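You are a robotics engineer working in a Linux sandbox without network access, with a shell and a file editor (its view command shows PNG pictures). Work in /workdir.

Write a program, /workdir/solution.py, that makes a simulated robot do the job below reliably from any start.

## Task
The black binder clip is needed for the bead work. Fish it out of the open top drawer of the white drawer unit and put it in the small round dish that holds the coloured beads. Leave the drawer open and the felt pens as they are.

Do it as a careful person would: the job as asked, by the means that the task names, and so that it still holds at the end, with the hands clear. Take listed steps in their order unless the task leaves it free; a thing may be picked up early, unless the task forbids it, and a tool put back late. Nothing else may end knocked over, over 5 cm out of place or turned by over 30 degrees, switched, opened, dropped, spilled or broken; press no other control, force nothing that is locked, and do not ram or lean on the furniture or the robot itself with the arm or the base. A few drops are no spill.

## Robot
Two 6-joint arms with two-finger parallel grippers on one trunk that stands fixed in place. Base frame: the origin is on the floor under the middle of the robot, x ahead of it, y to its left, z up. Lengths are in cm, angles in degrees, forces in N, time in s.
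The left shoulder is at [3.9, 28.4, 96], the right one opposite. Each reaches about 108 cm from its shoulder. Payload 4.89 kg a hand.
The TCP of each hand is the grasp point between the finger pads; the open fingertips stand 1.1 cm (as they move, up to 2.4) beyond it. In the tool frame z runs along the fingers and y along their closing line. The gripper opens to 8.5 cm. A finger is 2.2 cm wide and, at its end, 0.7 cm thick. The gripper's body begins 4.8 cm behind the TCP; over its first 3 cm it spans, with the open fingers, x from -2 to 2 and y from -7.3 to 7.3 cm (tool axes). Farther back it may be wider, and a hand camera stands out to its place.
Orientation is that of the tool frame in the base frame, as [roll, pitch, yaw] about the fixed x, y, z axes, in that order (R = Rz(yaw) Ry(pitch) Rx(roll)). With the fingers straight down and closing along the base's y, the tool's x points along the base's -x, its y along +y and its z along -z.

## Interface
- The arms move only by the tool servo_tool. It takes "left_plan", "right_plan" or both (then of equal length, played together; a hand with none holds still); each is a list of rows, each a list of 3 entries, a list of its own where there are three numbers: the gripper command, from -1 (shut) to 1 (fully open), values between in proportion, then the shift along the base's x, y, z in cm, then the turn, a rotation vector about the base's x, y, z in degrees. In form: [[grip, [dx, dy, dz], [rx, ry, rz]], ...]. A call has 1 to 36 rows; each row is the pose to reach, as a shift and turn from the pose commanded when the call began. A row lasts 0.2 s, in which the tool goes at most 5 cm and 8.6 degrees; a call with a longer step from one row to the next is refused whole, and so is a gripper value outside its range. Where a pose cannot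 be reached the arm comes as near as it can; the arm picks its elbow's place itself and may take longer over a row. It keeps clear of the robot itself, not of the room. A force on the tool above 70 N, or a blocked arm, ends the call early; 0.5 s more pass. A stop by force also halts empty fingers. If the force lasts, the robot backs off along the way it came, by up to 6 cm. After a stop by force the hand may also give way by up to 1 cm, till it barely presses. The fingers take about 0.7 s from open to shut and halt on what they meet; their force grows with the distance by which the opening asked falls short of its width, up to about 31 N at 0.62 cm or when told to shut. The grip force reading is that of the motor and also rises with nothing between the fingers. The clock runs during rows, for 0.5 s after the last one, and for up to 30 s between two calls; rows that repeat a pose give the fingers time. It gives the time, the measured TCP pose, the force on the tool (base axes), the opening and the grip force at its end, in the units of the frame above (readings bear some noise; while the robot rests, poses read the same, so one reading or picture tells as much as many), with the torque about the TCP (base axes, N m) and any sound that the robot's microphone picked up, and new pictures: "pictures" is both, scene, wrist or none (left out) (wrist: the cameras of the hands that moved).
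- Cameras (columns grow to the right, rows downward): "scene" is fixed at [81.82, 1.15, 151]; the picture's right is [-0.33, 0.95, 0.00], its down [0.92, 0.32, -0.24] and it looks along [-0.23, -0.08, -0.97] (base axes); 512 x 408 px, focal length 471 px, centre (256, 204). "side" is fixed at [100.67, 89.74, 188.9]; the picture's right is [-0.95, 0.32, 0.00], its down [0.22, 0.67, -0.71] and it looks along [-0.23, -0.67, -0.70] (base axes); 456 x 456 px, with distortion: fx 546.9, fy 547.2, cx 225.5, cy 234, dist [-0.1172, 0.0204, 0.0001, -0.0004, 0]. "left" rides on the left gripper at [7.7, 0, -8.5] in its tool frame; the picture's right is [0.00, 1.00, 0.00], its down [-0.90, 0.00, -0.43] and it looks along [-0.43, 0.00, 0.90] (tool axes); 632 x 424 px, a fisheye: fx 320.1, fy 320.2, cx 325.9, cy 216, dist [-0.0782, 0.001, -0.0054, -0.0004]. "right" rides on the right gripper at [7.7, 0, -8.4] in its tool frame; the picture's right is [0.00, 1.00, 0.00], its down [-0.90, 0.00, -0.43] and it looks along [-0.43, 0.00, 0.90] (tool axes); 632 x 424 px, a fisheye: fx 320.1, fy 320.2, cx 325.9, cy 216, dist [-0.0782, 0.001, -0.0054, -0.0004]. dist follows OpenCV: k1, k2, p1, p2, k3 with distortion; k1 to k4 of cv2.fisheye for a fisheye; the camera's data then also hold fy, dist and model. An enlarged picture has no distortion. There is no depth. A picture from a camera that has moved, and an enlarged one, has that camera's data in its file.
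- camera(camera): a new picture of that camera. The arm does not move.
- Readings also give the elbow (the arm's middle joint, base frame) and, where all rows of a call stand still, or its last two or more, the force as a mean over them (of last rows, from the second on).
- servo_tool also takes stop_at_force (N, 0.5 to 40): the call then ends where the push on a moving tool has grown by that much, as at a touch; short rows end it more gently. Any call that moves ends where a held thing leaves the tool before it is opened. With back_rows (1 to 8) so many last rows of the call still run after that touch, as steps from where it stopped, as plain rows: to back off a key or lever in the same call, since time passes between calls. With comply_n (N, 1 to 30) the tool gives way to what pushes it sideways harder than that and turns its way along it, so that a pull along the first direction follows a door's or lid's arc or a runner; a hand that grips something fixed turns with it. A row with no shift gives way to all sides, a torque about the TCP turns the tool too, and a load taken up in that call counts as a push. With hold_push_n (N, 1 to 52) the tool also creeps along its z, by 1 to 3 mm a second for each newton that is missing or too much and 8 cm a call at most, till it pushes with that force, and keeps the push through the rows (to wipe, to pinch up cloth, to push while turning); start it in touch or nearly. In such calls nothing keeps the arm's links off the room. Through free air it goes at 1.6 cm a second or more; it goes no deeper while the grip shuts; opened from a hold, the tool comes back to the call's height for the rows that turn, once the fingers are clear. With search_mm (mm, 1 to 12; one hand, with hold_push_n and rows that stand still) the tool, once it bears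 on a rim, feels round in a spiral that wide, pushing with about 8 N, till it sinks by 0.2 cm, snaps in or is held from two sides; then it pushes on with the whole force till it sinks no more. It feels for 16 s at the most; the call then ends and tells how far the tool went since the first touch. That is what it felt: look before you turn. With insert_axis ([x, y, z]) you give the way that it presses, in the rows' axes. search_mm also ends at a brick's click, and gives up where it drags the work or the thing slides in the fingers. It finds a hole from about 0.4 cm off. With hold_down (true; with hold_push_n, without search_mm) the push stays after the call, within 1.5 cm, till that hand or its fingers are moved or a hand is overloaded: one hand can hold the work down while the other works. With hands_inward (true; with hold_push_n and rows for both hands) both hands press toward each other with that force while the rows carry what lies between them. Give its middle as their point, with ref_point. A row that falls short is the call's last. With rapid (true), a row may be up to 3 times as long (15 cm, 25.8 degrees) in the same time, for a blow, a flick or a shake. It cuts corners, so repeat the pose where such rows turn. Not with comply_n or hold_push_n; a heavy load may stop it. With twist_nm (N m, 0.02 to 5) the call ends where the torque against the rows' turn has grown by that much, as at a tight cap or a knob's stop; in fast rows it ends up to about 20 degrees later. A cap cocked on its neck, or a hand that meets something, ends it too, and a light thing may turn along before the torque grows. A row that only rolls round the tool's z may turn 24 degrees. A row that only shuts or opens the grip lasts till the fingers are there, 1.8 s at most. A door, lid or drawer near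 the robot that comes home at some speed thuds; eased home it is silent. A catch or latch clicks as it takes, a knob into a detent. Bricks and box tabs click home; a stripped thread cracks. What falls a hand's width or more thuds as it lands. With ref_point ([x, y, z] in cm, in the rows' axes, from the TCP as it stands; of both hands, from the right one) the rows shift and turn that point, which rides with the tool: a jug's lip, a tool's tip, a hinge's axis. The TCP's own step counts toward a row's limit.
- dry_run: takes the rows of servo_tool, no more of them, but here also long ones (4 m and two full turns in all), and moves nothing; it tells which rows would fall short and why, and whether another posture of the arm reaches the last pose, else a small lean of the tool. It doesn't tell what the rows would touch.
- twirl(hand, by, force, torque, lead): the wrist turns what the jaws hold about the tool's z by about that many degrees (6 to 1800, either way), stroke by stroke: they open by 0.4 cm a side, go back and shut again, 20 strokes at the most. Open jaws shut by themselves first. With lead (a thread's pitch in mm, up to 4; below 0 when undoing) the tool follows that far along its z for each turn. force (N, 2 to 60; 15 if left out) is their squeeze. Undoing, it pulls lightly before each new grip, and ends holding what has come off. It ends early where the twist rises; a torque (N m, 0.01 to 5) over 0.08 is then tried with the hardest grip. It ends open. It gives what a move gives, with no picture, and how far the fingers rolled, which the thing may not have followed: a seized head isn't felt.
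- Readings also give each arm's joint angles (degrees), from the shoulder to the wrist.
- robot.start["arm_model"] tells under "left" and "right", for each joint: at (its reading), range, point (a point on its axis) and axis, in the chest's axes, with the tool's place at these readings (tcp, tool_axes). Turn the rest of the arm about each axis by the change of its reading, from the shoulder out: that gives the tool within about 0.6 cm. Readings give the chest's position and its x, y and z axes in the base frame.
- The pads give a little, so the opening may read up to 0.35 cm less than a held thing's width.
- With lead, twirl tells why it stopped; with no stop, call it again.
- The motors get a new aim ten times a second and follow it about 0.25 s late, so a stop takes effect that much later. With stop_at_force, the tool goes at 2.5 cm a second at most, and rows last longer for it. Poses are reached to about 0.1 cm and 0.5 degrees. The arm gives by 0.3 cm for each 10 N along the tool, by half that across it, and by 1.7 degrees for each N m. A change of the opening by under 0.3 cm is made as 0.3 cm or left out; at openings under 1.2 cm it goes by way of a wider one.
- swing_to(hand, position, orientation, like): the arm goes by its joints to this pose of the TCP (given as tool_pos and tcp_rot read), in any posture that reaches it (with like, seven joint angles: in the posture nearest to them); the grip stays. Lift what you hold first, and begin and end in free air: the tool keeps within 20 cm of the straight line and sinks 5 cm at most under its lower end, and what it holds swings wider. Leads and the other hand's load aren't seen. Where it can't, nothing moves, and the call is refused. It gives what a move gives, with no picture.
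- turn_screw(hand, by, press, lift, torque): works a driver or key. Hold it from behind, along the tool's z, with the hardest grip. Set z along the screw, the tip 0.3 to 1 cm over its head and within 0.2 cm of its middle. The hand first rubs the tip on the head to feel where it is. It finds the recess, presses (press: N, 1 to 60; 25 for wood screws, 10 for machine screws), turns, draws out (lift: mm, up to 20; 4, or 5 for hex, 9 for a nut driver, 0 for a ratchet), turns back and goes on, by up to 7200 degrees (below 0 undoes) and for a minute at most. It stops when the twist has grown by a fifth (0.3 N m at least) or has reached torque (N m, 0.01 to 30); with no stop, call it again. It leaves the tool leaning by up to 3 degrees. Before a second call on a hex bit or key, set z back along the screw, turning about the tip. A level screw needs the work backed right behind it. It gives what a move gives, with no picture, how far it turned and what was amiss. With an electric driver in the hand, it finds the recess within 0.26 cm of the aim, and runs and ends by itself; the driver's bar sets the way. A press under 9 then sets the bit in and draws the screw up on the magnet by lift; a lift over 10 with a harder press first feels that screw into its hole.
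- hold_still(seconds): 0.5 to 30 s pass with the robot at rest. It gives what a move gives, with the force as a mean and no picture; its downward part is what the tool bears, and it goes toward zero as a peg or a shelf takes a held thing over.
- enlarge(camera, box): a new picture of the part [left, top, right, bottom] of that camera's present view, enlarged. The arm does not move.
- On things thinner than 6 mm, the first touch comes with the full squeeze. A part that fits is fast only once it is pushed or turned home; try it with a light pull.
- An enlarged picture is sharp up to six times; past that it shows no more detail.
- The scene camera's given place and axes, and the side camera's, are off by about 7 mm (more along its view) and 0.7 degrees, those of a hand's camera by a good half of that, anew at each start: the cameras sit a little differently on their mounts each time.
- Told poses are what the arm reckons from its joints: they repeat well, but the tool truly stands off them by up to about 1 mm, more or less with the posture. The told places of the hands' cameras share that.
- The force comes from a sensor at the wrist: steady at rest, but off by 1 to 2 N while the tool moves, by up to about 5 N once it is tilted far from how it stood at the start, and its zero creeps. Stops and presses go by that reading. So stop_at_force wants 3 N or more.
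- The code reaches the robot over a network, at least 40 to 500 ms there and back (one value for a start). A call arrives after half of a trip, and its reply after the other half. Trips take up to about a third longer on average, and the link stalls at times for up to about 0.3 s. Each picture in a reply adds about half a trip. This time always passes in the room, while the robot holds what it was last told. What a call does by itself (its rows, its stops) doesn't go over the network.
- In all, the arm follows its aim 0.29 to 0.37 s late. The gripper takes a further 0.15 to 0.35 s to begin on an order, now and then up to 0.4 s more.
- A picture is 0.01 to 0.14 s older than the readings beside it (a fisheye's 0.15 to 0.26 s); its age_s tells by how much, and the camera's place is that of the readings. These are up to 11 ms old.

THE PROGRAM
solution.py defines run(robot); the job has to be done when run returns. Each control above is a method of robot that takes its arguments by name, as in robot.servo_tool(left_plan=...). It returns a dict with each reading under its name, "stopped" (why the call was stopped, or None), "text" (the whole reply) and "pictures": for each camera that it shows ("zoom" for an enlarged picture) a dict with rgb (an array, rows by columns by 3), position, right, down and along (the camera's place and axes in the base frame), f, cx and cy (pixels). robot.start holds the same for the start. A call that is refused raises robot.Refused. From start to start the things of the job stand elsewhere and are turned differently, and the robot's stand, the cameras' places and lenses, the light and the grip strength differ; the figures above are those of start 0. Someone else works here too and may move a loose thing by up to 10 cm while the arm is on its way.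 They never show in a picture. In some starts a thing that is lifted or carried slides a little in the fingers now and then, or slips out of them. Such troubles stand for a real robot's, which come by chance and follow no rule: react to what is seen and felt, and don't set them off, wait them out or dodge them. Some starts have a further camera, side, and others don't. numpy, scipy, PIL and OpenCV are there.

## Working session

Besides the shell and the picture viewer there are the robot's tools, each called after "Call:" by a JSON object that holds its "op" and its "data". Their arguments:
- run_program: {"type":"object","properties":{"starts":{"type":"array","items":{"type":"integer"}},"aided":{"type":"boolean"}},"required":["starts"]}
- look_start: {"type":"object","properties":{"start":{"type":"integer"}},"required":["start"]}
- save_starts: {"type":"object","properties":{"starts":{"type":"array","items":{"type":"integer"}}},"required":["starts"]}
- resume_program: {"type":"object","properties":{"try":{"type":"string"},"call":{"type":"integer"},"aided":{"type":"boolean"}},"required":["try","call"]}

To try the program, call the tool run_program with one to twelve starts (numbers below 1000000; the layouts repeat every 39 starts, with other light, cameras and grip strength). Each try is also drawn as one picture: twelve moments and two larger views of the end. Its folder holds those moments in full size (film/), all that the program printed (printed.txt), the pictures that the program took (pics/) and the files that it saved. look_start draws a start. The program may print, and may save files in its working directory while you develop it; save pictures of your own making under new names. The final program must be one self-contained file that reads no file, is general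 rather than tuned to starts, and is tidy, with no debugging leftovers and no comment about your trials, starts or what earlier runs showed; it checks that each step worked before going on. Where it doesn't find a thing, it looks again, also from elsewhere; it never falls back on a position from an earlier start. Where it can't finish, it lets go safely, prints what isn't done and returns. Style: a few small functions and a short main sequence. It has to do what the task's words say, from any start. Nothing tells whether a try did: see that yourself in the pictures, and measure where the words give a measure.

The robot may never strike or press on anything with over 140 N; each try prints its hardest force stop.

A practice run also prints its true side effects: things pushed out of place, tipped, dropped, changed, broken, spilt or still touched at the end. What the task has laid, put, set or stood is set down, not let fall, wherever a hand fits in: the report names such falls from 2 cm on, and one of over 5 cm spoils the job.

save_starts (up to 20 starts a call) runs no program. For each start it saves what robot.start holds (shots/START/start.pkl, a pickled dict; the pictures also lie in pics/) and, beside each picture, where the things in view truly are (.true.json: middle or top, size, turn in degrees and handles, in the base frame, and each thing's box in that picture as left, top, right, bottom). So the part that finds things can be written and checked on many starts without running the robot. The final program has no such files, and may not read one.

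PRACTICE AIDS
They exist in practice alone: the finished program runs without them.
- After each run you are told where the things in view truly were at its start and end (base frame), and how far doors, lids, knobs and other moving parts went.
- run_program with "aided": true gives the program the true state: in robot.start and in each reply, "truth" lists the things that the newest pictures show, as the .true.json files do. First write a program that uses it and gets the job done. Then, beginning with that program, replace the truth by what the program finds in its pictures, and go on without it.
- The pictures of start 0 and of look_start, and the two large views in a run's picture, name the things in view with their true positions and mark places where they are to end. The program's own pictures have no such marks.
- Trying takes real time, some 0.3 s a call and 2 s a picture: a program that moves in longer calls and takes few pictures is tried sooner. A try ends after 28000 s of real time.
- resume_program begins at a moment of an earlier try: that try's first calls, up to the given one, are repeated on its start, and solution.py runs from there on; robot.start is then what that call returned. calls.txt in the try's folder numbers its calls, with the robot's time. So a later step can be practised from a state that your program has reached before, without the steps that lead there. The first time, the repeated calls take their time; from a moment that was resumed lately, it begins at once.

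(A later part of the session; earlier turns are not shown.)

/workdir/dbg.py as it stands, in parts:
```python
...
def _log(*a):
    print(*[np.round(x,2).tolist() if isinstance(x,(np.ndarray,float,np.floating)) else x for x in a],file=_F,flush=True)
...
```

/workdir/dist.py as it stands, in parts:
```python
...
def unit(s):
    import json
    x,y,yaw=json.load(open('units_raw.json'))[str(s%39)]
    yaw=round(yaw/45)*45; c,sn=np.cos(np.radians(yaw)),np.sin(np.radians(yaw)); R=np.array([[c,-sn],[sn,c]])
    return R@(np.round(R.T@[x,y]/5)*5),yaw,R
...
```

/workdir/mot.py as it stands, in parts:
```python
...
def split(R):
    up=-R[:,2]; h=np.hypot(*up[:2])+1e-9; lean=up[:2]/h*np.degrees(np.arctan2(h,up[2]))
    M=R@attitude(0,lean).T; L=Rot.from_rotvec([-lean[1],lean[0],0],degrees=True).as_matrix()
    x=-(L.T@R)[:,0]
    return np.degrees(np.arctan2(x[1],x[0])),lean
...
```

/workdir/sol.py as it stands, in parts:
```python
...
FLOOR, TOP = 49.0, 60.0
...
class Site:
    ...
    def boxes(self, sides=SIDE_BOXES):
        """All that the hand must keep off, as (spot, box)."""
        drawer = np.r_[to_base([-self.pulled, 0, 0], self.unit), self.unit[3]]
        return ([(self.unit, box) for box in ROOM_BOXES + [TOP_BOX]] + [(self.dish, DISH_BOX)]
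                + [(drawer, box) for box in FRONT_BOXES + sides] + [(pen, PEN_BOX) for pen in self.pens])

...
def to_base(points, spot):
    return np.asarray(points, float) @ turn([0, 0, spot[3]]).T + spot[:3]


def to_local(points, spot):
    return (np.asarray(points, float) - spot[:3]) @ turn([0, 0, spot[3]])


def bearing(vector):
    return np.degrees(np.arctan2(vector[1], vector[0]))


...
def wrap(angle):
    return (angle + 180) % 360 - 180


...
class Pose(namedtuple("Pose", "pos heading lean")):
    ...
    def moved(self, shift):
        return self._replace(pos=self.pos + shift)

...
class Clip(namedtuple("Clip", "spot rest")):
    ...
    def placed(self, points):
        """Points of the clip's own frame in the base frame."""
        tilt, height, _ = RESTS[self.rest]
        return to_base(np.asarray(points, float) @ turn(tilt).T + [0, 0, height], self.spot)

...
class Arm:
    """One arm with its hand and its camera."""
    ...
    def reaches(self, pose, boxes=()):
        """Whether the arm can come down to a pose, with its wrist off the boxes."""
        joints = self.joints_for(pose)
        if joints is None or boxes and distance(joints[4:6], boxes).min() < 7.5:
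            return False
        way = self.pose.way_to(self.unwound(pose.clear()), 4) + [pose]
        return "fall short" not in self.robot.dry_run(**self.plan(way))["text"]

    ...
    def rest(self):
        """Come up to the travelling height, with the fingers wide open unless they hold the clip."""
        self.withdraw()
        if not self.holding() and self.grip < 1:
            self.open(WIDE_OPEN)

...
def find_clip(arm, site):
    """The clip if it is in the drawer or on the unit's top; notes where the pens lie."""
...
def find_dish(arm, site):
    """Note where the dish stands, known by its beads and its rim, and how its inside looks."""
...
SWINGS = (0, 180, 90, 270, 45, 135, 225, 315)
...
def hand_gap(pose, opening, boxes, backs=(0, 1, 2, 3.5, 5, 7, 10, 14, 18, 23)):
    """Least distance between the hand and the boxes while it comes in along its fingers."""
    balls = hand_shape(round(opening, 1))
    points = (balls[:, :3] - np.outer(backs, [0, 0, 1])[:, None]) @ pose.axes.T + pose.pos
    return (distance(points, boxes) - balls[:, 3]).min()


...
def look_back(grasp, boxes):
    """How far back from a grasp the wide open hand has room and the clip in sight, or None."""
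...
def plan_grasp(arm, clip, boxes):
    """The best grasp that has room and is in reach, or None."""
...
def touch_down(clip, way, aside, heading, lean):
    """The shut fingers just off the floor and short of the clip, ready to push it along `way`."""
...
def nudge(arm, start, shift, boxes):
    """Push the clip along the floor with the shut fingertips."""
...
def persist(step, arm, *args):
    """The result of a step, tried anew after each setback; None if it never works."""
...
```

```bash
cd /workdir && sed -n 660,1000p sol.py; cat stress.py; cat dbg.py
```

```text
        if distance(ray, boxes).min() > 0.8 and hand_gap(pose, WIDE_OPEN, boxes) > 1:
            return length
    return None


def plan_grasp(arm, clip, boxes):
    """The best grasp that has room and is in reach, or None."""
    found = []
    for choice in product(RESTS[clip.rest][2], (0, 180), SKEWS, PITCHES, ROLLS):
        grasp = pinch(clip, *choice)
        if grasp and hand_gap(grasp.pose, grasp.opening, boxes, (0,)) > MARGIN:
            gap = hand_gap(grasp.pose, grasp.opening, boxes)
            swing = abs(arm.unwound(grasp.pose).heading - arm.outward(clip.spot)) / 300
            if gap > MARGIN:
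                found.append(grasp._replace(cost=grasp.cost + 3 * max(0, 1.3 - gap) + swing + arm.misses(grasp.pose)))
    ranked = sorted(found, key=lambda grasp: grasp.cost)
    return next((grasp for grasp in ranked if look_back(grasp, boxes) and arm.reaches(grasp.pose, boxes)), None)


def touch_down(clip, way, aside, heading, lean):
    """The shut fingers just off the floor and short of the clip, ready to push it along `way`."""
    pose = Pose(clip.placed([0, 0.5, 0]) + aside * np.cross([0, 0, 1], way), heading, lean)
    axes = pose.axes
    height = clip.spot[2] + 0.2 + np.abs(axes[2, :2]) @ [1.1, 0.8] - pose.pos[2]
    tips = pose.pos + [0, 0, height] - np.outer(np.arange(8, -2, -0.1), way)
    x, y, z = np.moveaxis((clip.placed(CLIP) - tips[:, None]) @ axes, -1, 0)
    touching = ((np.abs(x) < 1.4) & (np.abs(y) < 1.15) & (z < 0.3)).any(1)
    return Grasp(0, pose._replace(pos=tips[touching.argmax()] - fingertip(0) * axes[:, 2]), 0, 0, clip)


def useful_pushes(clip, site):
    """Pushes (way, aside, length) that spare pens and walls, those that gain the most room first."""
    found, boxes, pens = [], site.boxes(), [(pen, PEN_BOX) for pen in site.pens] or site.boxes()[:1]
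    for angle, length in product(range(0, 360, 15), (3, 5.5)):
        way = np.r_[towards(angle), 0]
        path = clip.placed(CLIP) + np.linspace(0, length * way, 4)[:, None]
        gaps, pen_gaps = distance(path, boxes).min(1), distance(path, pens).min(1)
        if gaps.min() > min(gaps[0], 0) - 0.4 and pen_gaps.min() > min(pen_gaps[0], 0.4) - 0.1:
            room = min(distance(clip.placed([0, 0.5, 0]) + length * way, boxes), 6) + min(gaps[-1], 1)
            found += [(0.6 * abs(aside) - room, (way, aside, length)) for aside in (0, -0.8, 0.8, -1.6, 1.6)]
    return [push for _, push in sorted(found, key=lambda item: item[0])]


def plan_nudge(arm, clip, site):
    """(start, shift) of the best push that has room, is in reach and has not been tried; or None."""
    boxes = site.boxes()
    leans = [np.zeros(2)] + [lean * towards(angle) for lean in (15, 30, 42) for angle in range(0, 360, 45)]
    for (way, aside, length), lean, swing in product(useful_pushes(clip, site), leans, SWINGS):
        start, shift = touch_down(clip, way, aside, bearing(way) + swing, lean), (length + 0.3) * way
        poses = [start.pose.moved(part * shift) for part in np.linspace(0, 1, 4)]
        if (all(hand_gap(pose, 0, boxes, (0,)) > 0.35 for pose in poses) and not arm.misses(start.pose)
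                and all(hand_gap(pose, 0, boxes) > 0.35 and arm.reaches(pose, boxes) for pose in poses[::3])
                and look_back(start, boxes)):
            return start, shift
    return None


def carried(grasp, pose, points):
    """Where points of the grasped clip are when the hand is at a pose."""
    return (grasp.clip.placed(points) - grasp.pose.pos) @ grasp.pose.axes @ pose.axes.T + pose.pos


def plan_slide(arm, site, pulled):
    """The two ends of a move that slides the drawer by one of its side walls."""
    boxes = site.boxes(sides=[])
    for lean, x, y in product((0, 15, -15, 30), (-7, -12), (-17.2, 17.2)):
        ends = [Pose(to_base([x - out, y, 55.2], site.unit), site.unit[3], -lean * towards(site.unit[3]))
                for out in (site.pulled, pulled)]
        if all(hand_gap(end, 3, boxes) > 1.5 and arm.reaches(end, boxes) for end in ends):
            return ends
    raise Setback("the drawer's side walls are out of reach")


def dish_surface(radius):
    """Height over the unit's top of what lies at that distance from the dish's middle."""
    wall = np.clip(0.4 + (radius - 2.55) * 2.16, BEAD_HEIGHT, RIM_HEIGHT + 0.1)
    return np.where(radius < RIM_RADIUS + 0.6, wall, 1.2)


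def lowest_in_dish(grasp, pose, dish):
    """(cost, pose) for the hand shifted over the dish; a clip that is low, flat and in the middle costs least."""
    hand, middle = hand_shape(round(grasp.width + 0.7, 1)), carried(grasp, pose, [0, 0.8, 0])
    shape = np.vstack([carried(grasp, pose, CLIP), hand[:, :3] @ pose.axes.T + pose.pos]) - middle
    shifts = np.array(list(product(np.arange(-1.25, 1.3, 0.25), repeat=2)))
    radii = np.linalg.norm(shape[:, :2] + shifts[:, None], axis=2)
    heights = (dish_surface(radii) - shape[:, 2] + np.r_[np.zeros(len(CLIP)), hand[:, 3]]).max(1) + 0.1
    costs = heights + 2 * max(np.ptp(shape[:len(CLIP), 2]), 3) + 3 * radii[:, :len(CLIP)].max(1, initial=3.05)
    index = costs.argmin()
    return costs[index], pose.moved(dish[:3] + [*shifts[index], heights[index]] - middle)


def plan_release(arm, dish):
    """The best pose in reach for letting go of the held clip."""
    grasp, found = arm.grasp, []
    for heading, pitch in product(arm.outward(dish) + np.arange(-170, 160, 10), range(-45, 46, 5)):
        lean = turn([0, 0, heading - grasp.pose.heading])[:2, :2] @ grasp.pose.lean
        tipped = pitch - lean @ towards(heading)
        cost, pose = lowest_in_dish(grasp, Pose(np.zeros(3), heading, lean + tipped * towards(heading)), dish)
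        found.append((cost + (tipped / 60) ** 2 + abs(heading - arm.pose.heading) / 600, pose))
    for _, pose in sorted(found, key=lambda item: item[0]):
        if arm.reaches(pose):
            return pose
    raise Setback("the dish is out of reach")


# ---------------------------------------------------------------- doing

def approach(arm, grasp, boxes):
    """Bring the open fingers near the clip and look again; gives the grasp as corrected."""
    arm.travel(grasp.pose)
    arm.go(grasp.pose.back(look_back(grasp, boxes)), 2.5)
    arm.look()
    score, clip = fit_clip(arm.zoom(grasp.clip.spot, 5.5), grasp.clip, 1.5, 25)
    change = clip.spot - grasp.clip.spot
    if score < 0.4 or np.hypot(*change[:2]) > 0.9 or abs(change[3]) > 12:
        raise Setback("the clip is no longer where it was seen")
    grasp = grasp._replace(pose=grasp.pose.moved(change[:3]), clip=clip)
    arm.open(grasp.opening)
    arm.go(grasp.pose.back(3), 1.5)
    return grasp


def take(arm, grasp, boxes):
    """Close on the clip and lift it."""
    grasp = approach(arm, grasp, boxes)
    arm.move(grasp.pose, 0.5, stop_at_force=5)
    if np.linalg.norm(arm.pose.pos - grasp.pose.pos) < 0.3:
        arm.open(0)
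        if abs(arm.width - grasp.width) < 0.6:
            arm.grasp = grasp._replace(pose=arm.pose)
            return arm.withdraw()
        arm.open(grasp.opening)
    arm.missed.append(grasp.pose.pos)
    raise Setback("the fingers did not get hold of the clip")


def nudge(arm, start, shift, boxes):
    """Push the clip along the floor with the shut fingertips."""
    arm.missed.append(start.pose.pos)
    pose = approach(arm, start, boxes).pose
    arm.go(pose, 0.5, stop_at_force=5)
    arm.go(pose.moved(shift), 0.4, stop_at_force=5)
    arm.go(pose.moved(0.9 * shift), 0.4)
    arm.rest()


def let_go(arm):
    arm.open(arm.width + 0.7)
    arm.grasp = None
    arm.go(arm.pose.back(3), 0.7)
    arm.rest()


def put_back(arm):
    """Set the held clip down where it was taken."""
    pose = arm.grasp.pose
    arm.travel(pose)
    arm.go(pose.back(3), 2)
    arm.move(pose, 0.3, stop_at_force=4)
    let_go(arm)


def slide_drawer(arm, site, pulled):
    """Take the drawer by a side wall and slide it till it stands `pulled` further out than at first."""
    if abs(pulled - site.pulled) < 0.3:
        return
    start, end = plan_slide(arm, site, pulled)
    arm.travel(start)
    arm.open(3)
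    arm.go(start.back(4), 2)
    arm.go(start, 0.5, stop_at_force=5)
    arm.open(0)
    held, start = 0.8 < arm.width < 1.6, arm.pose
    if held:
        arm.move(start._replace(pos=end.pos), 0.5, stop_at_force=25)
        site.pulled -= (arm.pose.pos - start.pos)[:2] @ towards(site.unit[3])
    arm.open(3)
    arm.rest()
    if abs(pulled - site.pulled) >= 0.3:
        raise Setback("the drawer did not slide all the way")


def make_room(arm, clip, site):
    """Slide the drawer further out if the clip lies far under the top, else push the clip free."""
    if site.pulled < 6 and to_local(clip.spot[:3], site.unit)[0] > -6:
        slide_drawer(arm, site, 12)
    elif push := plan_nudge(arm, clip, site):
        nudge(arm, *push, site.boxes())


def fetch(arm, site):
    """Pick up the clip; a poor grasp is taken only when making room has not led to a better one."""
    for limit in (6, 7, 8, 10, 20):
        clip = find_clip(arm, site)
        if not clip:
            return None
        grasp = plan_grasp(arm, clip, site.boxes())
        if grasp and grasp.cost < limit:
            return take(arm, grasp, site.boxes())
        if clip.spot[2] == FLOOR:
            make_room(arm, clip, site)
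    raise Setback("the fingers do not fit round the clip")


def lay_in(arm, dish):
    """Lay the held clip on the beads, once the dish is seen to stand under the hand."""
    pose = plan_release(arm, dish)
    arm.travel(pose.back(7))
    arm.look()
    score, seen = fit_rim(arm.zoom(dish, 5.5), dish, 1.2)
    if score < 0.27 or np.linalg.norm(seen[:2] - dish[:2]) > 0.9:
        raise Setback("the dish is no longer where it was seen")
    arm.go(pose.moved([0, 0, 2.5]), 1.5)
    arm.move(pose, 0.3, stop_at_force=4)
    let_go(arm)


def prepare(arm):
    """Find the unit, move the idle arm aside and set the hand camera right."""
    unit = find_unit(arm.robot)
    Arm(arm.robot, "left").go(Pose(to_base([-32, 42, 98], unit), 0, np.zeros(2)))
    for _ in survey(arm, unit, STANDS[1:]):
        arm.calibrate()
        return Site(refine_unit(arm.look(), unit))
    raise Setback("the drawer is out of reach")


def move_clip(arm, site):
    """Bring the clip into the dish from wherever it is now, and see that it lies there."""
    arm.rest()
    find_dish(arm, site)
    if not arm.holding():
        fetch(arm, site)
    if arm.holding():
        lay_in(arm, site.dish)
    if not clip_in_dish(arm, site):
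        raise Setback("the clip does not show in the dish")


def stand_clear(arm):
    """Let go of everything and lift the hand well clear."""
    if arm.holding():
        put_back(arm)
    arm.rest()
    arm.move(arm.pose.moved([0, 0, max(0, TRAVEL_Z + 12 - arm.pose.pos[2])]))


def persist(step, arm, *args):
    """The result of a step, tried anew after each setback; None if it never works."""
    for _ in range(ROUNDS):
        try:
            return step(arm, *args) or True
        except (Setback, arm.robot.Refused) as why:
            print(f"Setback: {why}.")
    return None


def run(robot):
    arm = Arm(robot, "right")
    site = persist(prepare, arm)
    if not site or not persist(move_clip, arm, site):
        print("Not done: the clip was not seen to lie in the dish.")
    persist(stand_clear, arm)
    if site and site.pulled:
        if not persist(slide_drawer, arm, site, 0):
            print("Not done: the drawer stands further out than it did.")
        persist(stand_clear, arm)


# ---- practice harness: leave the clip somewhere awkward first
import os
_run2=_run
_PLACES={0:(-24,-14,57.5),1:(-16,5,54),2:(-14,14,57.5),3:(-24,-3,58.5),4:(-17,-14.5,57),5:(-12,0,58),6:(-20,-8,66),7:(-23,-13,64),8:(6,-2,67),9:(-6,12,60)}
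def _run(robot):
    s=int(os.getcwd().split('start')[-1]) if 'start' in os.getcwd() else int(abs(robot.start['right_tool_pos'][0]*100)); rng=np.random.default_rng(s)
    arm=Arm(robot,'right'); site=persist(prepare,arm)
    def get(arm):
        arm.rest(); find_dish(arm,site); fetch(arm,site)
    persist(get,arm)
    x,y,z=_PLACES[s%10]; p=Pose(to_base([x,y,z],site.unit),site.unit[3]+rng.uniform(-150,150),np.zeros(2))
    while hand_gap(p,4.5,site.boxes())<0.8: p=p.moved([0,0,0.5])
    try: arm.travel(p); arm.go(p,2); arm.open(arm.width+1)
    except Setback as e: print('harness',e)
    arm.grasp=None; arm.rest()
    if site.pulled: slide_drawer(arm,site,0)
    _log('HARNESS dropped',s%10,p.pos); _run2(robot)


# ---- development logging
import pickle, time, traceback
_F=open('dbg.txt','w') if __name__!='x' else None; _V=[]; _T={}
def _log(*a):
    print(*[np.round(x,2).tolist() if isinstance(x,(np.ndarray,float,np.floating)) else x for x in a],file=_F,flush=True)
def _pk(x):
    if isinstance(x,Clip): return (x.spot,x.rest)
    if isinstance(x,dict): return dict(x,rgb=x['rgb'].astype(np.float16))
    return tuple(_pk(y) for y in x) if isinstance(x,tuple) else x
def _wrap(name,show,keep=False):
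    f=globals()[name]
    def g(*a,**k):
        t=time.time()
        try: r=f(*a,**k)
        except Setback as e: _log(name,'SETBACK',e); raise
        _log(name,*show(a,r),'%.1fs'%(time.time()-t))
        if keep: _V.append((name,_pk(a[0]),_pk(a[1:]),_pk(r),dict(_T)))
        return r
    globals()[name]=g
def _tc():
    c=_T.get('binder clip')
    return ['| true',to_base([0,-1.72,0],np.array([*c['centre'],c['yaw']])),c['yaw'],c['tilt']] if c else []
_wrap('fit_clip',lambda a,r:[r[0],r[1].rest[:9].replace(' ','_'),r[1].spot,*_tc()],True)
_wrap('fit_rim',lambda a,r:[*r],True)
_wrap('refine_unit',lambda a,r:[r],True)
_wrap('find_unit',lambda a,r:[r])
_wrap('dark_spots',lambda a,r:[np.array(r)],True)
_wrap('bead_spots',lambda a,r:[np.array(r)],True)
_wrap('clip_in_dish',lambda a,r:[r,_cov(a[1])])
def _cov(s):
    f,n,k=s.dish_tones[0],s.dish_tones[-1],np.ones((5,5),np.uint8); return ((n<cv2.erode(f,k)-.2)|(n>cv2.dilate(f,k)+.2)).any(2).sum()/100
_wrap('find_pens',lambda a,r:[np.array([[*to_local(p[:3],a[1])[:2],wrap(p[3]-a[1][3])] for p in r]).round()],True)
def _p(g,b):
    if not g: return [None]
    r=g.pose; return [r.pos,'h',round(r.heading),'p',round(r.lean@towards(r.heading)),'r',round(r.lean@towards(r.heading+90)),'w',g.width,'op',g.opening,'gap',hand_gap(r,g.opening,b),'c',g.cost]
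_wrap('plan_grasp',lambda a,r:_p(r,a[2]))
_wrap('plan_nudge',lambda a,r:[r[0].pose.pos,r[0].pose.heading,r[0].pose.lean,r[1]] if r else [None])
_wrap('plan_release',lambda a,r:[r.pos,r.heading,r.lean])
_wrap('plan_slide',lambda a,r:[r[0].pos,r[1].pos,r[0].lean])
class _Robot:
    def __init__(s,r): s.r=r; s.start=r.start; s.Refused=r.Refused
    def __getattr__(s,n):
        def f(**k):
            r=getattr(s.r,n)(**k)
            for t in r.get('truth') or []: _T[t['name']]=t
            if n=='dry_run' and 'fall short' in r['text']: _log('   dry',r['text'][:110])
            if n=='servo_tool' and 'right_plan' in k:
                _log('   mv t',r['time_s'],np.array(r['right_tool_pos']),'w',r['right_grip_width'],'F',np.array(r['right_contact_force']),(r['stopped'] or '')[:70],*[l for l in r['text'].split('\n') if not l.startswith(('left','right','chest','time_s','stopped'))])
            return r
        return f
_run=run
def print(*a,**k):
    import builtins; builtins.print(*a,**k)
    if 'file' not in k: _log('PRINT',*a)
def run(robot):
    try: _run(_Robot(robot))
    except Exception: _log(traceback.format_exc()); raise
    finally: pickle.dump(_V,open('views.pkl','wb'))
```

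```bash
cd /workdir && cat > stress2.py <<'EOF'


# ---- practice harness: push the clip into a corner of the drawer first
import os
_run2=_run
def _run(robot):
    s=int(os.getcwd().split('start')[-1]) if 'start' in os.getcwd() else int(abs(robot.start['right_tool_pos'][0]*100))
    arm=Arm(robot,'right'); site=persist(prepare,arm)
    arm.rest(); find_dish(arm,site)
    for n in range(6):
        clip=find_clip(arm,site)
        if not clip: break
        g=plan_grasp(arm,clip,site.boxes())
        _log('HARNESS local',to_local(clip.spot[:3],site.unit),wrap(clip.spot[3]-site.unit[3]),'cost',g.cost if g else None)
        if not g or g.cost>8: break
        corner=to_base([-26.9,-16.6,FLOOR],site.unit); d=corner-clip.placed([0,.5,0]); d[2]=0
        way=d/np.linalg.norm(d); boxes=site.boxes(); done=False
        for length in [l for l in (12,9,7,5,4,3,2,1) if l<np.linalg.norm(d)-3]:
            for lean,swing in product((0,15,30),SWINGS):
                st=touch_down(clip,way,0,bearing(way)+swing,-lean*way[:2]); shift=(length+.3)*way
                poses=[st.pose.moved(p*shift) for p in np.linspace(0,1,4)]
                if all(hand_gap(p,0,boxes)>.35 for p in poses) and all(arm.reaches(p,boxes) for p in poses[::3]) and look_back(st,boxes):
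                    try: nudge(arm,st,shift,boxes)
                    except Setback as e: _log('harness',e); arm.rest()
                    done=True; break
            if done: break
        if not done: break
    arm.rest()
    _log('HARNESS done'); _run2(robot)
EOF
cat sol.py dbg.py stress2.py > solution.py; cat res.py; cat lg.py; ls
```

```text
import sys,glob,re
# res.py NNN: one line per try
for d in sorted(glob.glob(f'runs/{sys.argv[1]}_*'),key=lambda x:int(x.split('start')[1])):
    L=open(d+'/dbg.txt').read().split('\n')
    g=[re.search(r'p (\S+) r (\S+) w (\S+)',l).groups() if ' w ' in l else None for l in L if l.startswith('plan_grasp')]
    print(d[5:],'grasps',' '.join('/'.join(x) if x else 'None' for x in g),'| cover',' '.join(l.split()[2] for l in L if l.startswith('clip_in_dish')),'| nudges',sum(l.startswith('plan_nudge') for l in L),'| stops',sum('force on the tool' in l for l in L),'| slide',sum(l.startswith('plan_slide') for l in L))
import sys,re
# lg.py run [from to]: compact log
L=open(f'runs/{sys.argv[1]}/dbg.txt').read().split('\n'); out=[]; fits=[]
def flush():
    if fits: out.append(max(fits,key=lambda l:float(l.split()[1]))+('  all '+' '.join(l.split()[1][:4] for l in fits) if len(fits)>1 else '')); fits.clear()
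for l in L:
    l=re.sub(r'(\d\.\d\d)\d+',r'\1',l); l=re.sub(r' \d+\.\ds$','',l)
    if l.startswith('fit_clip'):
        fits.append(l)
        if len(fits)==3: flush()
        continue
    flush()
    if l.startswith(('bead_spots','find_pens','dark_spots','clip_cover')) and '-a' not in sys.argv: continue
    if l.startswith('   mv') and '-m' not in sys.argv:
        m=re.search(r'\[(.*?)\]',l); z=float(m.group(1).split(',')[2])
        if not ('stopped' in l or 'heard' in l or z<54.3 or 60<z<66): continue
    out.append(l.replace('stopped in row','STOP').replace('(right hand): the force on the tool changed by as','force').replace(', ',',')[:170])
n=[int(a) for a in sys.argv[2:] if a.lstrip('-').isdigit()]
print('\n'.join(out[slice(*n) if n else slice(None)]))
E.npy
cal.pkl
dbg.py
dish.pkl
dist.py
ed.py
edlib.py
explore.py
geo.py
grid.py
hard.txt
lg.py
m.png
m1.png
m2.png
m3.png
mont.py
mot.py
o_fell.txt
o_fell2.txt
o_moved.txt
o_start.txt
per.py
pics
res.py
runs
shots
sol.py
sol_v1.py
sol_v2.py
sol_v3.py
sol_v4.py
sol_v5.py
sol_v6.py
solution.py
start0
stress.py
stress2.py
t1.py
t10.py
t11.py
t12.py
t13.py
t14.py
t15.py
t16.py
t17.py
t18.py
t19.py
t2.py
t20.py
t21.py
t22.py
t3.py
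t4.py
t5.py
t6.py
t7.py
t8.py
t9.py
tab.py
units_raw.json
```

Call:
{"op": "run_program", "data": {"starts": [17,3,8,22], "aided": true}}

```text
start 17: the program ran to its end; ended at 1087 s after 383 calls; force stops 0; side effects: none; picture: runs/021_start17/film.png
truly, at the start (base frame, cm): binder clip middle [59.7, -1.9, 49.9], turned -73.0 degrees; bead dish top [89.9, -5.1, 60.4], turned -116.0 degrees; pink felt pen middle [57.8, 10.3, 49.5], turned -168.0 degrees; orange felt pen middle [60.8, 10.3, 49.5], turned -168.0 degrees; purple felt pen middle [63.8, 10.3, 49.5], turned -168.0 degrees; teal felt pen middle [66.8, 10.3, 49.5], turned -168.0 degrees; brown felt pen middle [69.8, 10.3, 49.5], turned -168.0 degrees; pink felt pen cap middle [57.9, 5.5, 49.5], turned -170.0 degrees; orange felt pen cap middle [60.9, 5.5, 49.5], turned -170.0 degrees; purple felt pen cap middle [63.9, 5.5, 49.5], turned -170.0 degrees; teal felt pen cap middle [66.9, 5.5, 49.5], turned -170.0 degrees; top drawer unit drawer middle [70.8, 5.0, 50.3], slid to 30.0 (shut 0.0, open 45.5); brown felt pen cap middle [69.9, 5.5, 49.5], turned -170.0 degrees
truly, at the end (base frame, cm): binder clip middle [57.7, -8.8, 49.9], turned -77.0 degrees; bead dish top [89.9, -5.1, 60.4], turned -116.0 degrees; wooden bead middle [88.4, -4.9, 61.0], turned -116.0 degrees; wooden bead middle [89.6, -3.6, 61.0], turned -116.0 degrees; bead dish middle [89.9, -5.1, 61.6], turned -116.0 degrees; wooden bead middle [89.2, -6.5, 61.0], turned -116.0 degrees; wooden bead middle [91.3, -4.4, 61.0], turned -116.0 degrees; wooden bead middle [91.0, -6.2, 61.0], turned -116.0 degrees; top drawer unit drawer middle [70.6, 5.0, 50.3], slid to 30.18 (shut 0.0, open 45.5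); brown felt pen cap middle [69.7, 5.5, 49.5], turned -170.0 degrees; teal felt pen cap middle [66.7, 5.5, 49.5], turned -170.0 degrees; purple felt pen cap middle [63.7, 5.5, 49.5], turned -170.0 degrees; brown felt pen middle [69.6, 10.3, 49.5], turned -168.0 degrees; teal felt pen middle [66.6, 10.3, 49.5], turned -168.0 degrees; orange felt pen cap middle [60.7, 5.5, 49.5], turned -170.0 degrees; purple felt pen middle [63.6, 10.3, 49.5], turned -168.0 degrees
truly, parts that move: top drawer unit drawer slides from 0 (shut) to 455 (open) mm: 300 at the start, 300 to 301.8 on the way, 301.8 at the end; cover of the winter sticker book turns from 0 (shut) to 183 (open) degrees: -0 at the start, -0 to -0 on the way, -0 at the end
Setback: the fingers do not fit round the clip.
Setback: the fingers do not fit round the clip.
Setback: the fingers do not fit round the clip.
Setback: the fingers do not fit round the clip.
Setback: the fingers do not fit round the clip.
Setback: the fingers do not fit round the clip.
Setback: the fingers do not fit round the clip.
Setback: the fingers do not fit round the clip.
Setback: the fingers do not fit round the clip.
Setback: the fingers do not fit round the clip.
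Not done: the clip was not seen to lie in the dish.

start 3: the program ran to its end; ended at 158 s after 94 calls; force stops 0; side effects: none; picture: runs/021_start3/film.png
truly, at the start (base frame, cm): binder clip middle [45.7, -58.1, 49.9], turned 82.0 degrees; bead dish top [68.9, -84.6, 60.4], turned 40.0 degrees; top drawer unit drawer middle [50.1, -43.0, 50.3], slid to 30.0 (shut 0.0, open 45.5); eraser middle [91.2, -29.0, 75.6], turned -105.0 degrees; brown felt pen cap middle [49.8, -42.0, 49.5], turned 145.0 degrees
truly, at the end (base frame, cm): binder clip middle [68.8, -84.7, 62.3], turned 52.0 degrees; bead dish top [68.9, -84.6, 60.4], turned 40.0 degrees; eraser middle [91.2, -29.0, 75.6], turned -105.0 degrees; cover of the winter sticker book middle [75.7, -55.8, 61.0], turned to -0.0 degrees (shut 0.0, open 183.0); winter sticker book middle [75.7, -55.8, 60.5], turned -131.0 degrees; brown felt pen middle [53.1, -38.6, 49.5], turned 147.0 degrees; teal felt pen middle [51.0, -36.5, 49.5], turned 147.0 degrees; purple felt pen middle [48.9, -34.3, 49.5], turned 147.0 degrees; sticky notes middle [98.3, -37.5, 75.5], turned -127.0 degrees; top drawer unit drawer middle [50.1, -43.0, 50.3], slid to 29.95 (shut 0.0, open 45.5); orange felt pen middle [46.8, -32.2, 49.5], turned 147.0 degrees; brown felt pen cap middle [49.8, -42.0, 49.5], turned 145.0 degrees; teal felt pen cap middle [47.7, -39.9, 49.5], turned 145.0 degrees; pink felt pen middle [44.7, -30.1, 49.5], turned 147.0 degrees; purple felt pen cap middle [45.6, -37.8, 49.5], turned 145.0 degrees; orange felt pen cap middle [43.5, -35.7, 49.5], turned 145.0 degrees
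truly, parts that move: top drawer unit drawer slides from 0 (shut) to 455 (open) mm: 300 at the start, 299.5 to 420.6 on the way, 299.5 at the end; cover of the winter sticker book turns from 0 (shut) to 183 (open) degrees: -0 at the start, -0 to -0 on the way, -0 at the end; middle drawer unit drawer slides from 0 (shut) to 455 (open) mm: 0 at the start, 0 to 0 on the way, 0 at the end; pedal bin lid turns from 0 (shut) to 94 (open) degrees: -0 at the start, -0 to -0 on the way, -0 at the end

start 8: the program ran to its end; ended at 76 s after 61 calls; force stops 0; side effects: none; picture: runs/021_start8/film.png
truly, at the start (base frame, cm): binder clip middle [76.1, -3.5, 49.9], turned -22.0 degrees; bead dish top [89.1, -3.7, 60.4], turned -47.0 degrees; eraser middle [90.0, 44.0, 75.6], turned -60.0 degrees; sticky notes middle [101.0, 43.0, 75.5], turned -82.0 degrees; planner cover middle [95.0, 58.4, 76.6], turned to -0.0 degrees (shut 0.0, open 178.0); disc-bound planner middle [95.0, 59.3, 76.0], turned -90.0 degrees; scrap of backing paper middle [76.0, 72.0, 75.1], its own corners [[74.4, 74.5, 75.2], [73.1, 72.7, 75.2], [77.6, 69.5, 75.3], [78.9, 71.3, 75.3]], 100% lying open; cover of the winter sticker book middle [98.0, 14.0, 61.0], turned to -0.0 degrees (shut 0.0, open 183.0); winter sticker book middle [98.0, 14.0, 60.5], turned -86.0 degrees; brown felt pen middle [69.8, 10.3, 49.5], turned -168.0 degrees; teal felt pen middle [66.8, 10.3, 49.5], turned -168.0 degrees; purple felt pen middle [63.8, 10.3, 49.5], turned -168.0 degrees; orange felt pen middle [60.8, 10.3, 49.5], turned -168.0 degrees; wooden bead middle [88.3, -5.1, 61.0], turned -47.0 degrees; pink felt pen middle [57.8, 10.3, 49.5], turned -168.0 degrees; wooden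 bead middle [87.6, -3.4, 61.0], turned -47.0 degrees
truly, at the end (base frame, cm): binder clip middle [88.9, -3.8, 62.3], turned -55.0 degrees; bead dish top [89.1, -3.7, 60.4], turned -47.0 degrees; bead dish middle [89.1, -3.7, 61.6], turned -47.0 degrees; wooden bead middle [87.6, -3.4, 61.0], turned -47.0 degrees; wooden bead middle [88.3, -5.0, 61.0], turned -47.0 degrees; wooden bead middle [88.9, -2.2, 61.0], turned -47.0 degrees; wooden bead middle [90.2, -4.9, 61.0], turned -47.0 degrees; wooden bead middle [90.5, -3.1, 61.0], turned -47.0 degrees; cover of the winter sticker book middle [98.0, 14.0, 61.0], turned to -0.0 degrees (shut 0.0, open 183.0); winter sticker book middle [98.0, 14.0, 60.5], turned -86.0 degrees; top drawer unit drawer middle [70.8, 5.0, 50.3], slid to 30.0 (shut 0.0, open 45.5); brown felt pen cap middle [69.9, 5.5, 49.5], turned -170.0 degrees; teal felt pen cap middle [66.9, 5.5, 49.5], turned -170.0 degrees; brown felt pen middle [69.8, 10.3, 49.5], turned -168.0 degrees; purple felt pen cap middle [63.9, 5.5, 49.5], turned -170.0 degrees; teal felt pen middle [66.8, 10.3, 49.5], turned -168.0 degrees
truly, parts that move: planner cover turns from 0 (shut) to 178 (open) degrees: -0 at the start, -0 to -0 on the way, -0 at the end; cover of the winter sticker book turns from 0 (shut) to 183 (open) degrees: -0 at the start, -0 to -0 on the way, -0 at the end; top drawer unit drawer slides from 0 (shut) to 455 (open) mm: 300 at the start, 300 to 300 on the way, 300 at the end

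start 22: the program ran to its end; ended at 77 s after 64 calls; force stops 0; side effects: none; picture: runs/021_start22/film.png
truly, at the start (base frame, cm): binder clip middle [70.1, -13.1, 49.9], turned 36.0 degrees; bead dish top [85.8, -6.4, 60.4], turned -36.0 degrees; eraser middle [90.0, 39.0, 75.6], turned -60.0 degrees; sticky notes middle [101.0, 38.0, 75.5], turned -82.0 degrees; teal felt pen middle [66.8, 5.3, 49.5], turned -168.0 degrees; brown felt pen middle [69.8, 5.3, 49.5], turned -168.0 degrees; purple felt pen middle [63.8, 5.3, 49.5], turned -168.0 degrees; orange felt pen middle [60.8, 5.3, 49.5], turned -168.0 degrees; pink felt pen middle [57.8, 5.3, 49.5], turned -168.0 degrees; wooden bead middle [85.3, -4.9, 61.0], turned -36.0 degrees; cover of the winter sticker book middle [98.0, 9.0, 61.0], turned to -0.0 degrees (shut 0.0, open 183.0); planner cover middle [95.0, 53.4, 76.6], turned to -0.0 degrees (shut 0.0, open 178.0); winter sticker book middle [98.0, 9.0, 60.5], turned -86.0 degrees; wooden bead middle [84.2, -6.4, 61.0], turned -36.0 degrees; top drawer unit drawer middle [70.8, 0.0, 50.3], slid to 30.0 (shut 0.0, open 45.5); disc-bound planner middle [95.0, 54.3, 76.0], turned -90.0 degrees
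truly, at the end (base frame, cm): binder clip middle [85.9, -6.5, 62.3], turned 57.0 degrees; bead dish top [85.8, -6.4, 60.4], turned -36.0 degrees; bead dish middle [85.8, -6.4, 61.6], turned -36.0 degrees; wooden bead middle [87.1, -5.5, 61.0], turned -36.0 degrees; wooden bead middle [87.1, -7.3, 61.0], turned -36.0 degrees; wooden bead middle [85.3, -4.9, 61.0], turned -36.0 degrees; wooden bead middle [85.3, -7.9, 61.0], turned -36.0 degrees; wooden bead middle [84.2, -6.4, 61.0], turned -36.0 degrees; cover of the winter sticker book middle [98.0, 9.0, 61.0], turned to -0.0 degrees (shut 0.0, open 183.0); winter sticker book middle [98.0, 9.0, 60.5], turned -86.0 degrees; top drawer unit drawer middle [70.8, 0.0, 50.3], slid to 30.0 (shut 0.0, open 45.5); brown felt pen cap middle [69.9, 0.5, 49.5], turned -170.0 degrees; brown felt pen middle [69.8, 5.3, 49.5], turned -168.0 degrees; teal felt pen cap middle [66.9, 0.5, 49.5], turned -170.0 degrees; teal felt pen middle [66.8, 5.3, 49.5], turned -168.0 degrees; purple felt pen cap middle [63.9, 0.5, 49.5], turned -170.0 degrees
truly, parts that move: cover of the winter sticker book turns from 0 (shut) to 183 (open) degrees: -0 at the start, -0 to -0 on the way, -0 at the end; planner cover turns from 0 (shut) to 178 (open) degrees: -0 at the start, -0 to -0 on the way, -0 at the end; top drawer unit drawer slides from 0 (shut) to 455 (open) mm: 300 at the start, 300 to 300 on the way, 300 at the end
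```

```bash
cd /workdir; python3 res.py 021; grep -n HARNESS runs/021_*/dbg.txt; python3 lg.py 021_start17 0 70
```

```text
021_start3 grasps None None 34/4/3.3 | cover 9.23 | nudges 0 | stops 0 | slide 2
021_start8 grasps 0/0/2.07 0/0/2.07 | cover 4.91 | nudges 0 | stops 0 | slide 0
021_start17 grasps 10/0/3.2 None None None None None None None None None None None None None None None None None None None None None None None None None None None None None None None None None None None None None None None None None None None None None None None None None None None | cover  | nudges 50 | stops 0 | slide 0
021_start22 grasps 0/0/1.3 0/0/1.3 | cover 7.77 | nudges 0 | stops 0 | slide 0
runs/021_start17/dbg.txt:26:HARNESS local [-22.16, -7.47, 49.0] -71.89 cost 0.39
runs/021_start17/dbg.txt:55:HARNESS local [-25.56, -12.78, 49.0] -72.89 cost None
runs/021_start17/dbg.txt:56:HARNESS done
runs/021_start22/dbg.txt:18:HARNESS local [-9.26, -14.5, 49.0] 38.06 cost 6.01
runs/021_start22/dbg.txt:19:HARNESS done
runs/021_start3/dbg.txt:15:HARNESS local [-0.79, -13.02, 49.0] 127.34 cost None
runs/021_start3/dbg.txt:16:HARNESS done
runs/021_start8/dbg.txt:15:HARNESS local [-4.83, -9.96, 49.0] -21.59 cost 2.91
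runs/021_start8/dbg.txt:16:HARNESS done
find_unit [80.95,3.62,0.0,0.64]
refine_unit [80.4,4.92,0.0,-0.11]
fit_rim 0.86 [89.85,-5.09,60.0,0.0]
fit_clip 0.23 on_its_ba [85.03, 19.74, 49.0, -87.0] | true [58.06, -2.4, 49.9] -73.0 0  all 0.18 0.23 0.18
fit_clip 0.18 on_its_en [84.28, -9.61, 49.0, -23.0] | true [58.06, -2.4, 49.9] -73.0 0  all 0.17 0.15 0.18
fit_clip 0.18 on_its_ba [80.58, 19.64, 49.0, -91.0] | true [58.06, -2.4, 49.9] -73.0 0  all 0.15 0.18 0.15
fit_clip 0.73 flat [58.22, -2.52, 49.0, -72.0] | true [58.06, -2.4, 49.9] -73.0 0  all 0.73 0.40 0.38
plan_grasp [58.81,-2.33,51.64] h 18 p 10 r 0 w 3.2 op 4.4 gap 1.73 c 0.39
HARNESS local [-22.16,-7.47,49.0] -71.89 cost 0.39
fit_clip 0.86 flat [58.22, -2.42, 49.0, -73.0] | true [58.06, -2.4, 49.9] -73.0 0
   mv t 46.6 [60.11,0.18,51.63] w 0.0 F [0.0,1.0,0.1] 
   mv t 51.5 [56.7,-6.23,51.75] w 0.0 F [3.5,0.8,1.3] 
   mv t 53.0 [56.66,-5.54,51.57] w 0.0 F [0.2,-0.2,2.3] 
fit_clip 0.18 flat [82.4, 19.99, 49.0, -70.0] | true [54.65, -7.67, 49.9] -74.0 0  all 0.18 0.15 0.18
fit_clip 0.20 flat [85.1, -12.21, 49.0, 88.0] | true [54.65, -7.67, 49.9] -74.0 0  all 0.20 0.15 0.18
fit_clip 0.15 on_its_en [84.2, 5.54, 49.0, -23.0] | true [54.65, -7.67, 49.9] -74.0 0  all 0.12 0.14 0.15
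fit_clip 0.61 flat [54.82, -7.82, 49.0, -73.0] | true [54.65, -7.67, 49.9] -74.0 0  all 0.61 0.38 0.43
plan_grasp None
HARNESS local [-25.56,-12.78,49.0] -72.89 cost None
HARNESS done
find_unit [80.95,3.62,0.0,-1.36]
refine_unit [80.35,4.92,0.0,-0.11]
fit_rim 0.86 [89.75,-5.09,60.0,0.0]
fit_clip 0.21 on_its_ba [84.93, 19.74, 49.0, -87.0] | true [54.65, -7.67, 49.9] -74.0 0  all 0.18 0.21 0.18
fit_clip 0.17 flat [84.43, -11.21, 49.0, -24.0] | true [54.65, -7.67, 49.9] -74.0 0  all 0.17 0.15 0.17
fit_clip 0.15 flat [84.33, -0.31, 49.0, -24.0] | true [54.65, -7.67, 49.9] -74.0 0  all 0.15 0.15 0.15
fit_clip 0.58 flat [54.82, -7.77, 49.0, -73.0] | true [54.65, -7.67, 49.9] -74.0 0  all 0.58 0.37 0.41
plan_grasp None
   dry right hand would fall short: row 4 (row 4: joint 3 at its end (1 is at the shoulder); short by 0.7 cm and 5.0 
   dry right hand would fall short: row 4 (row 4: joint 3 at its end (1 is at the shoulder); short by 0.9 cm and 6.0 
   dry right hand would fall short: row 4 (row 4: joint 3 at its end (1 is at the shoulder); short by 1.0 cm and 20.0
   dry right hand would fall short: row 4 (row 4: joint 3 at its end (1 is at the shoulder); short by 0.8 cm and 4.0 
   dry right hand would fall short: row 4 (row 4: joint 3 at its end (1 is at the shoulder); short by 0.9 cm and 14.0
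   dry right hand would fall short: row 4 (row 4: joint 3 at its end (1 is at the shoulder); short by 1.0 cm and 7.0 
   dry right hand would fall short: row 4 (row 4: joint 3 at its end (1 is at the shoulder); short by 1.2 cm and 8.0 
   dry right hand would fall short: row 4 (row 4: joint 3 at its end (1 is at the shoulder); short by 1.5 cm and 10.0
   dry right hand would fall short: row 4 (row 4: joint 3 at its end (1 is at the shoulder); short by 1.0 cm and 20.0
   dry right hand would fall short: row 4 (row 4: joint 3 at its end (1 is at the shoulder); short by 0.8 cm and 4.0 
   dry right hand would fall short: row 4 (row 4: joint 3 at its end (1 is at the shoulder); short by 0.9 cm and 14.0
   dry right hand would fall short: row 4 (row 4: joint 3 at its end (1 is at the shoulder); short by 1.0 cm and 7.0 
plan_nudge [56.58,-4.92,51.97] -0.0 [21.21,21.21] [2.33,-2.33,0.0]
fit_clip 0.68 flat [54.67, -7.72, 49.0, -74.0] | true [54.65, -7.67, 49.9] -74.0 0
   mv t 121.9 [56.42,-4.83,51.94] w 0.0 F [0.2,2.4,0.4] 
   mv t 124.8 [58.8,-7.23,52.02] w 0.0 F [-0.1,2.1,0.8] 
   mv t 126.1 [58.57,-6.98,52.01] w 0.0 F [0.8,0.9,2.5] 
fit_clip 0.21 on_its_ba [85.27, 19.84, 49.0, 94.0] | true [56.02, -9.19, 49.9] -77.0 0  all 0.18 0.21 0.18
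fit_clip 0.82 flat [56.17, -9.31, 49.0, -78.0] | true [56.02, -9.19, 49.9] -77.0 0  all 0.82 0.41 0.23
plan_grasp None
plan_nudge None
fit_clip 0.21 on_its_ba [84.96, 19.79, 49.0, -88.0] | true [56.02, -9.19, 49.9] -77.0 0  all 0.18 0.21 0.18
fit_clip 0.82 flat [56.16, -9.36, 49.0, -78.0] | true [56.02, -9.19, 49.9] -77.0 0  all 0.82 0.41 0.30
plan_grasp None
plan_nudge None
fit_clip 0.21 on_its_ba [85.26, 19.69, 49.0, 92.0] | true [56.02, -9.19, 49.9] -77.0 0  all 0.20 0.21 0.18
fit_clip 0.81 flat [56.16, -9.36, 49.0, -78.0] | true [56.02, -9.19, 49.9] -77.0 0  all 0.81 0.41 0.23
plan_grasp None
plan_nudge None
fit_clip 0.20 on_its_ba [85.3, 19.79, 49.0, 90.0] | true [56.02, -9.19, 49.9] -77.0 0  all 0.18 0.20 0.20
fit_clip 0.81 flat [56.2, -9.31, 49.0, -78.0] | true [56.02, -9.19, 49.9] -77.0 0  all 0.81 0.41 0.31
plan_grasp None
plan_nudge None
PRINT Setback: the fingers do not fit round the clip.
fit_rim 0.88 [89.8,-5.04,60.0,0.0]
fit_clip 0.21 on_its_ba [85.31, 19.79, 49.0, 94.0] | true [56.02, -9.19, 49.9] -77.0 0  all 0.18 0.21 0.18
fit_clip 0.81 flat [56.16, -9.36, 49.0, -78.0] | true [56.02, -9.19, 49.9] -77.0 0  all 0.81 0.40 0.30
plan_grasp None
plan_nudge None
fit_clip 0.21 on_its_ba [85.29, 19.84, 49.0, 93.0] | true [56.02, -9.19, 49.9] -77.0 0  all 0.18 0.21 0.18
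fit_clip 0.81 flat [56.14, -9.36, 49.0, -78.0] | true [56.02, -9.19, 49.9] -77.0 0  all 0.81 0.41 0.30
plan_grasp None
```

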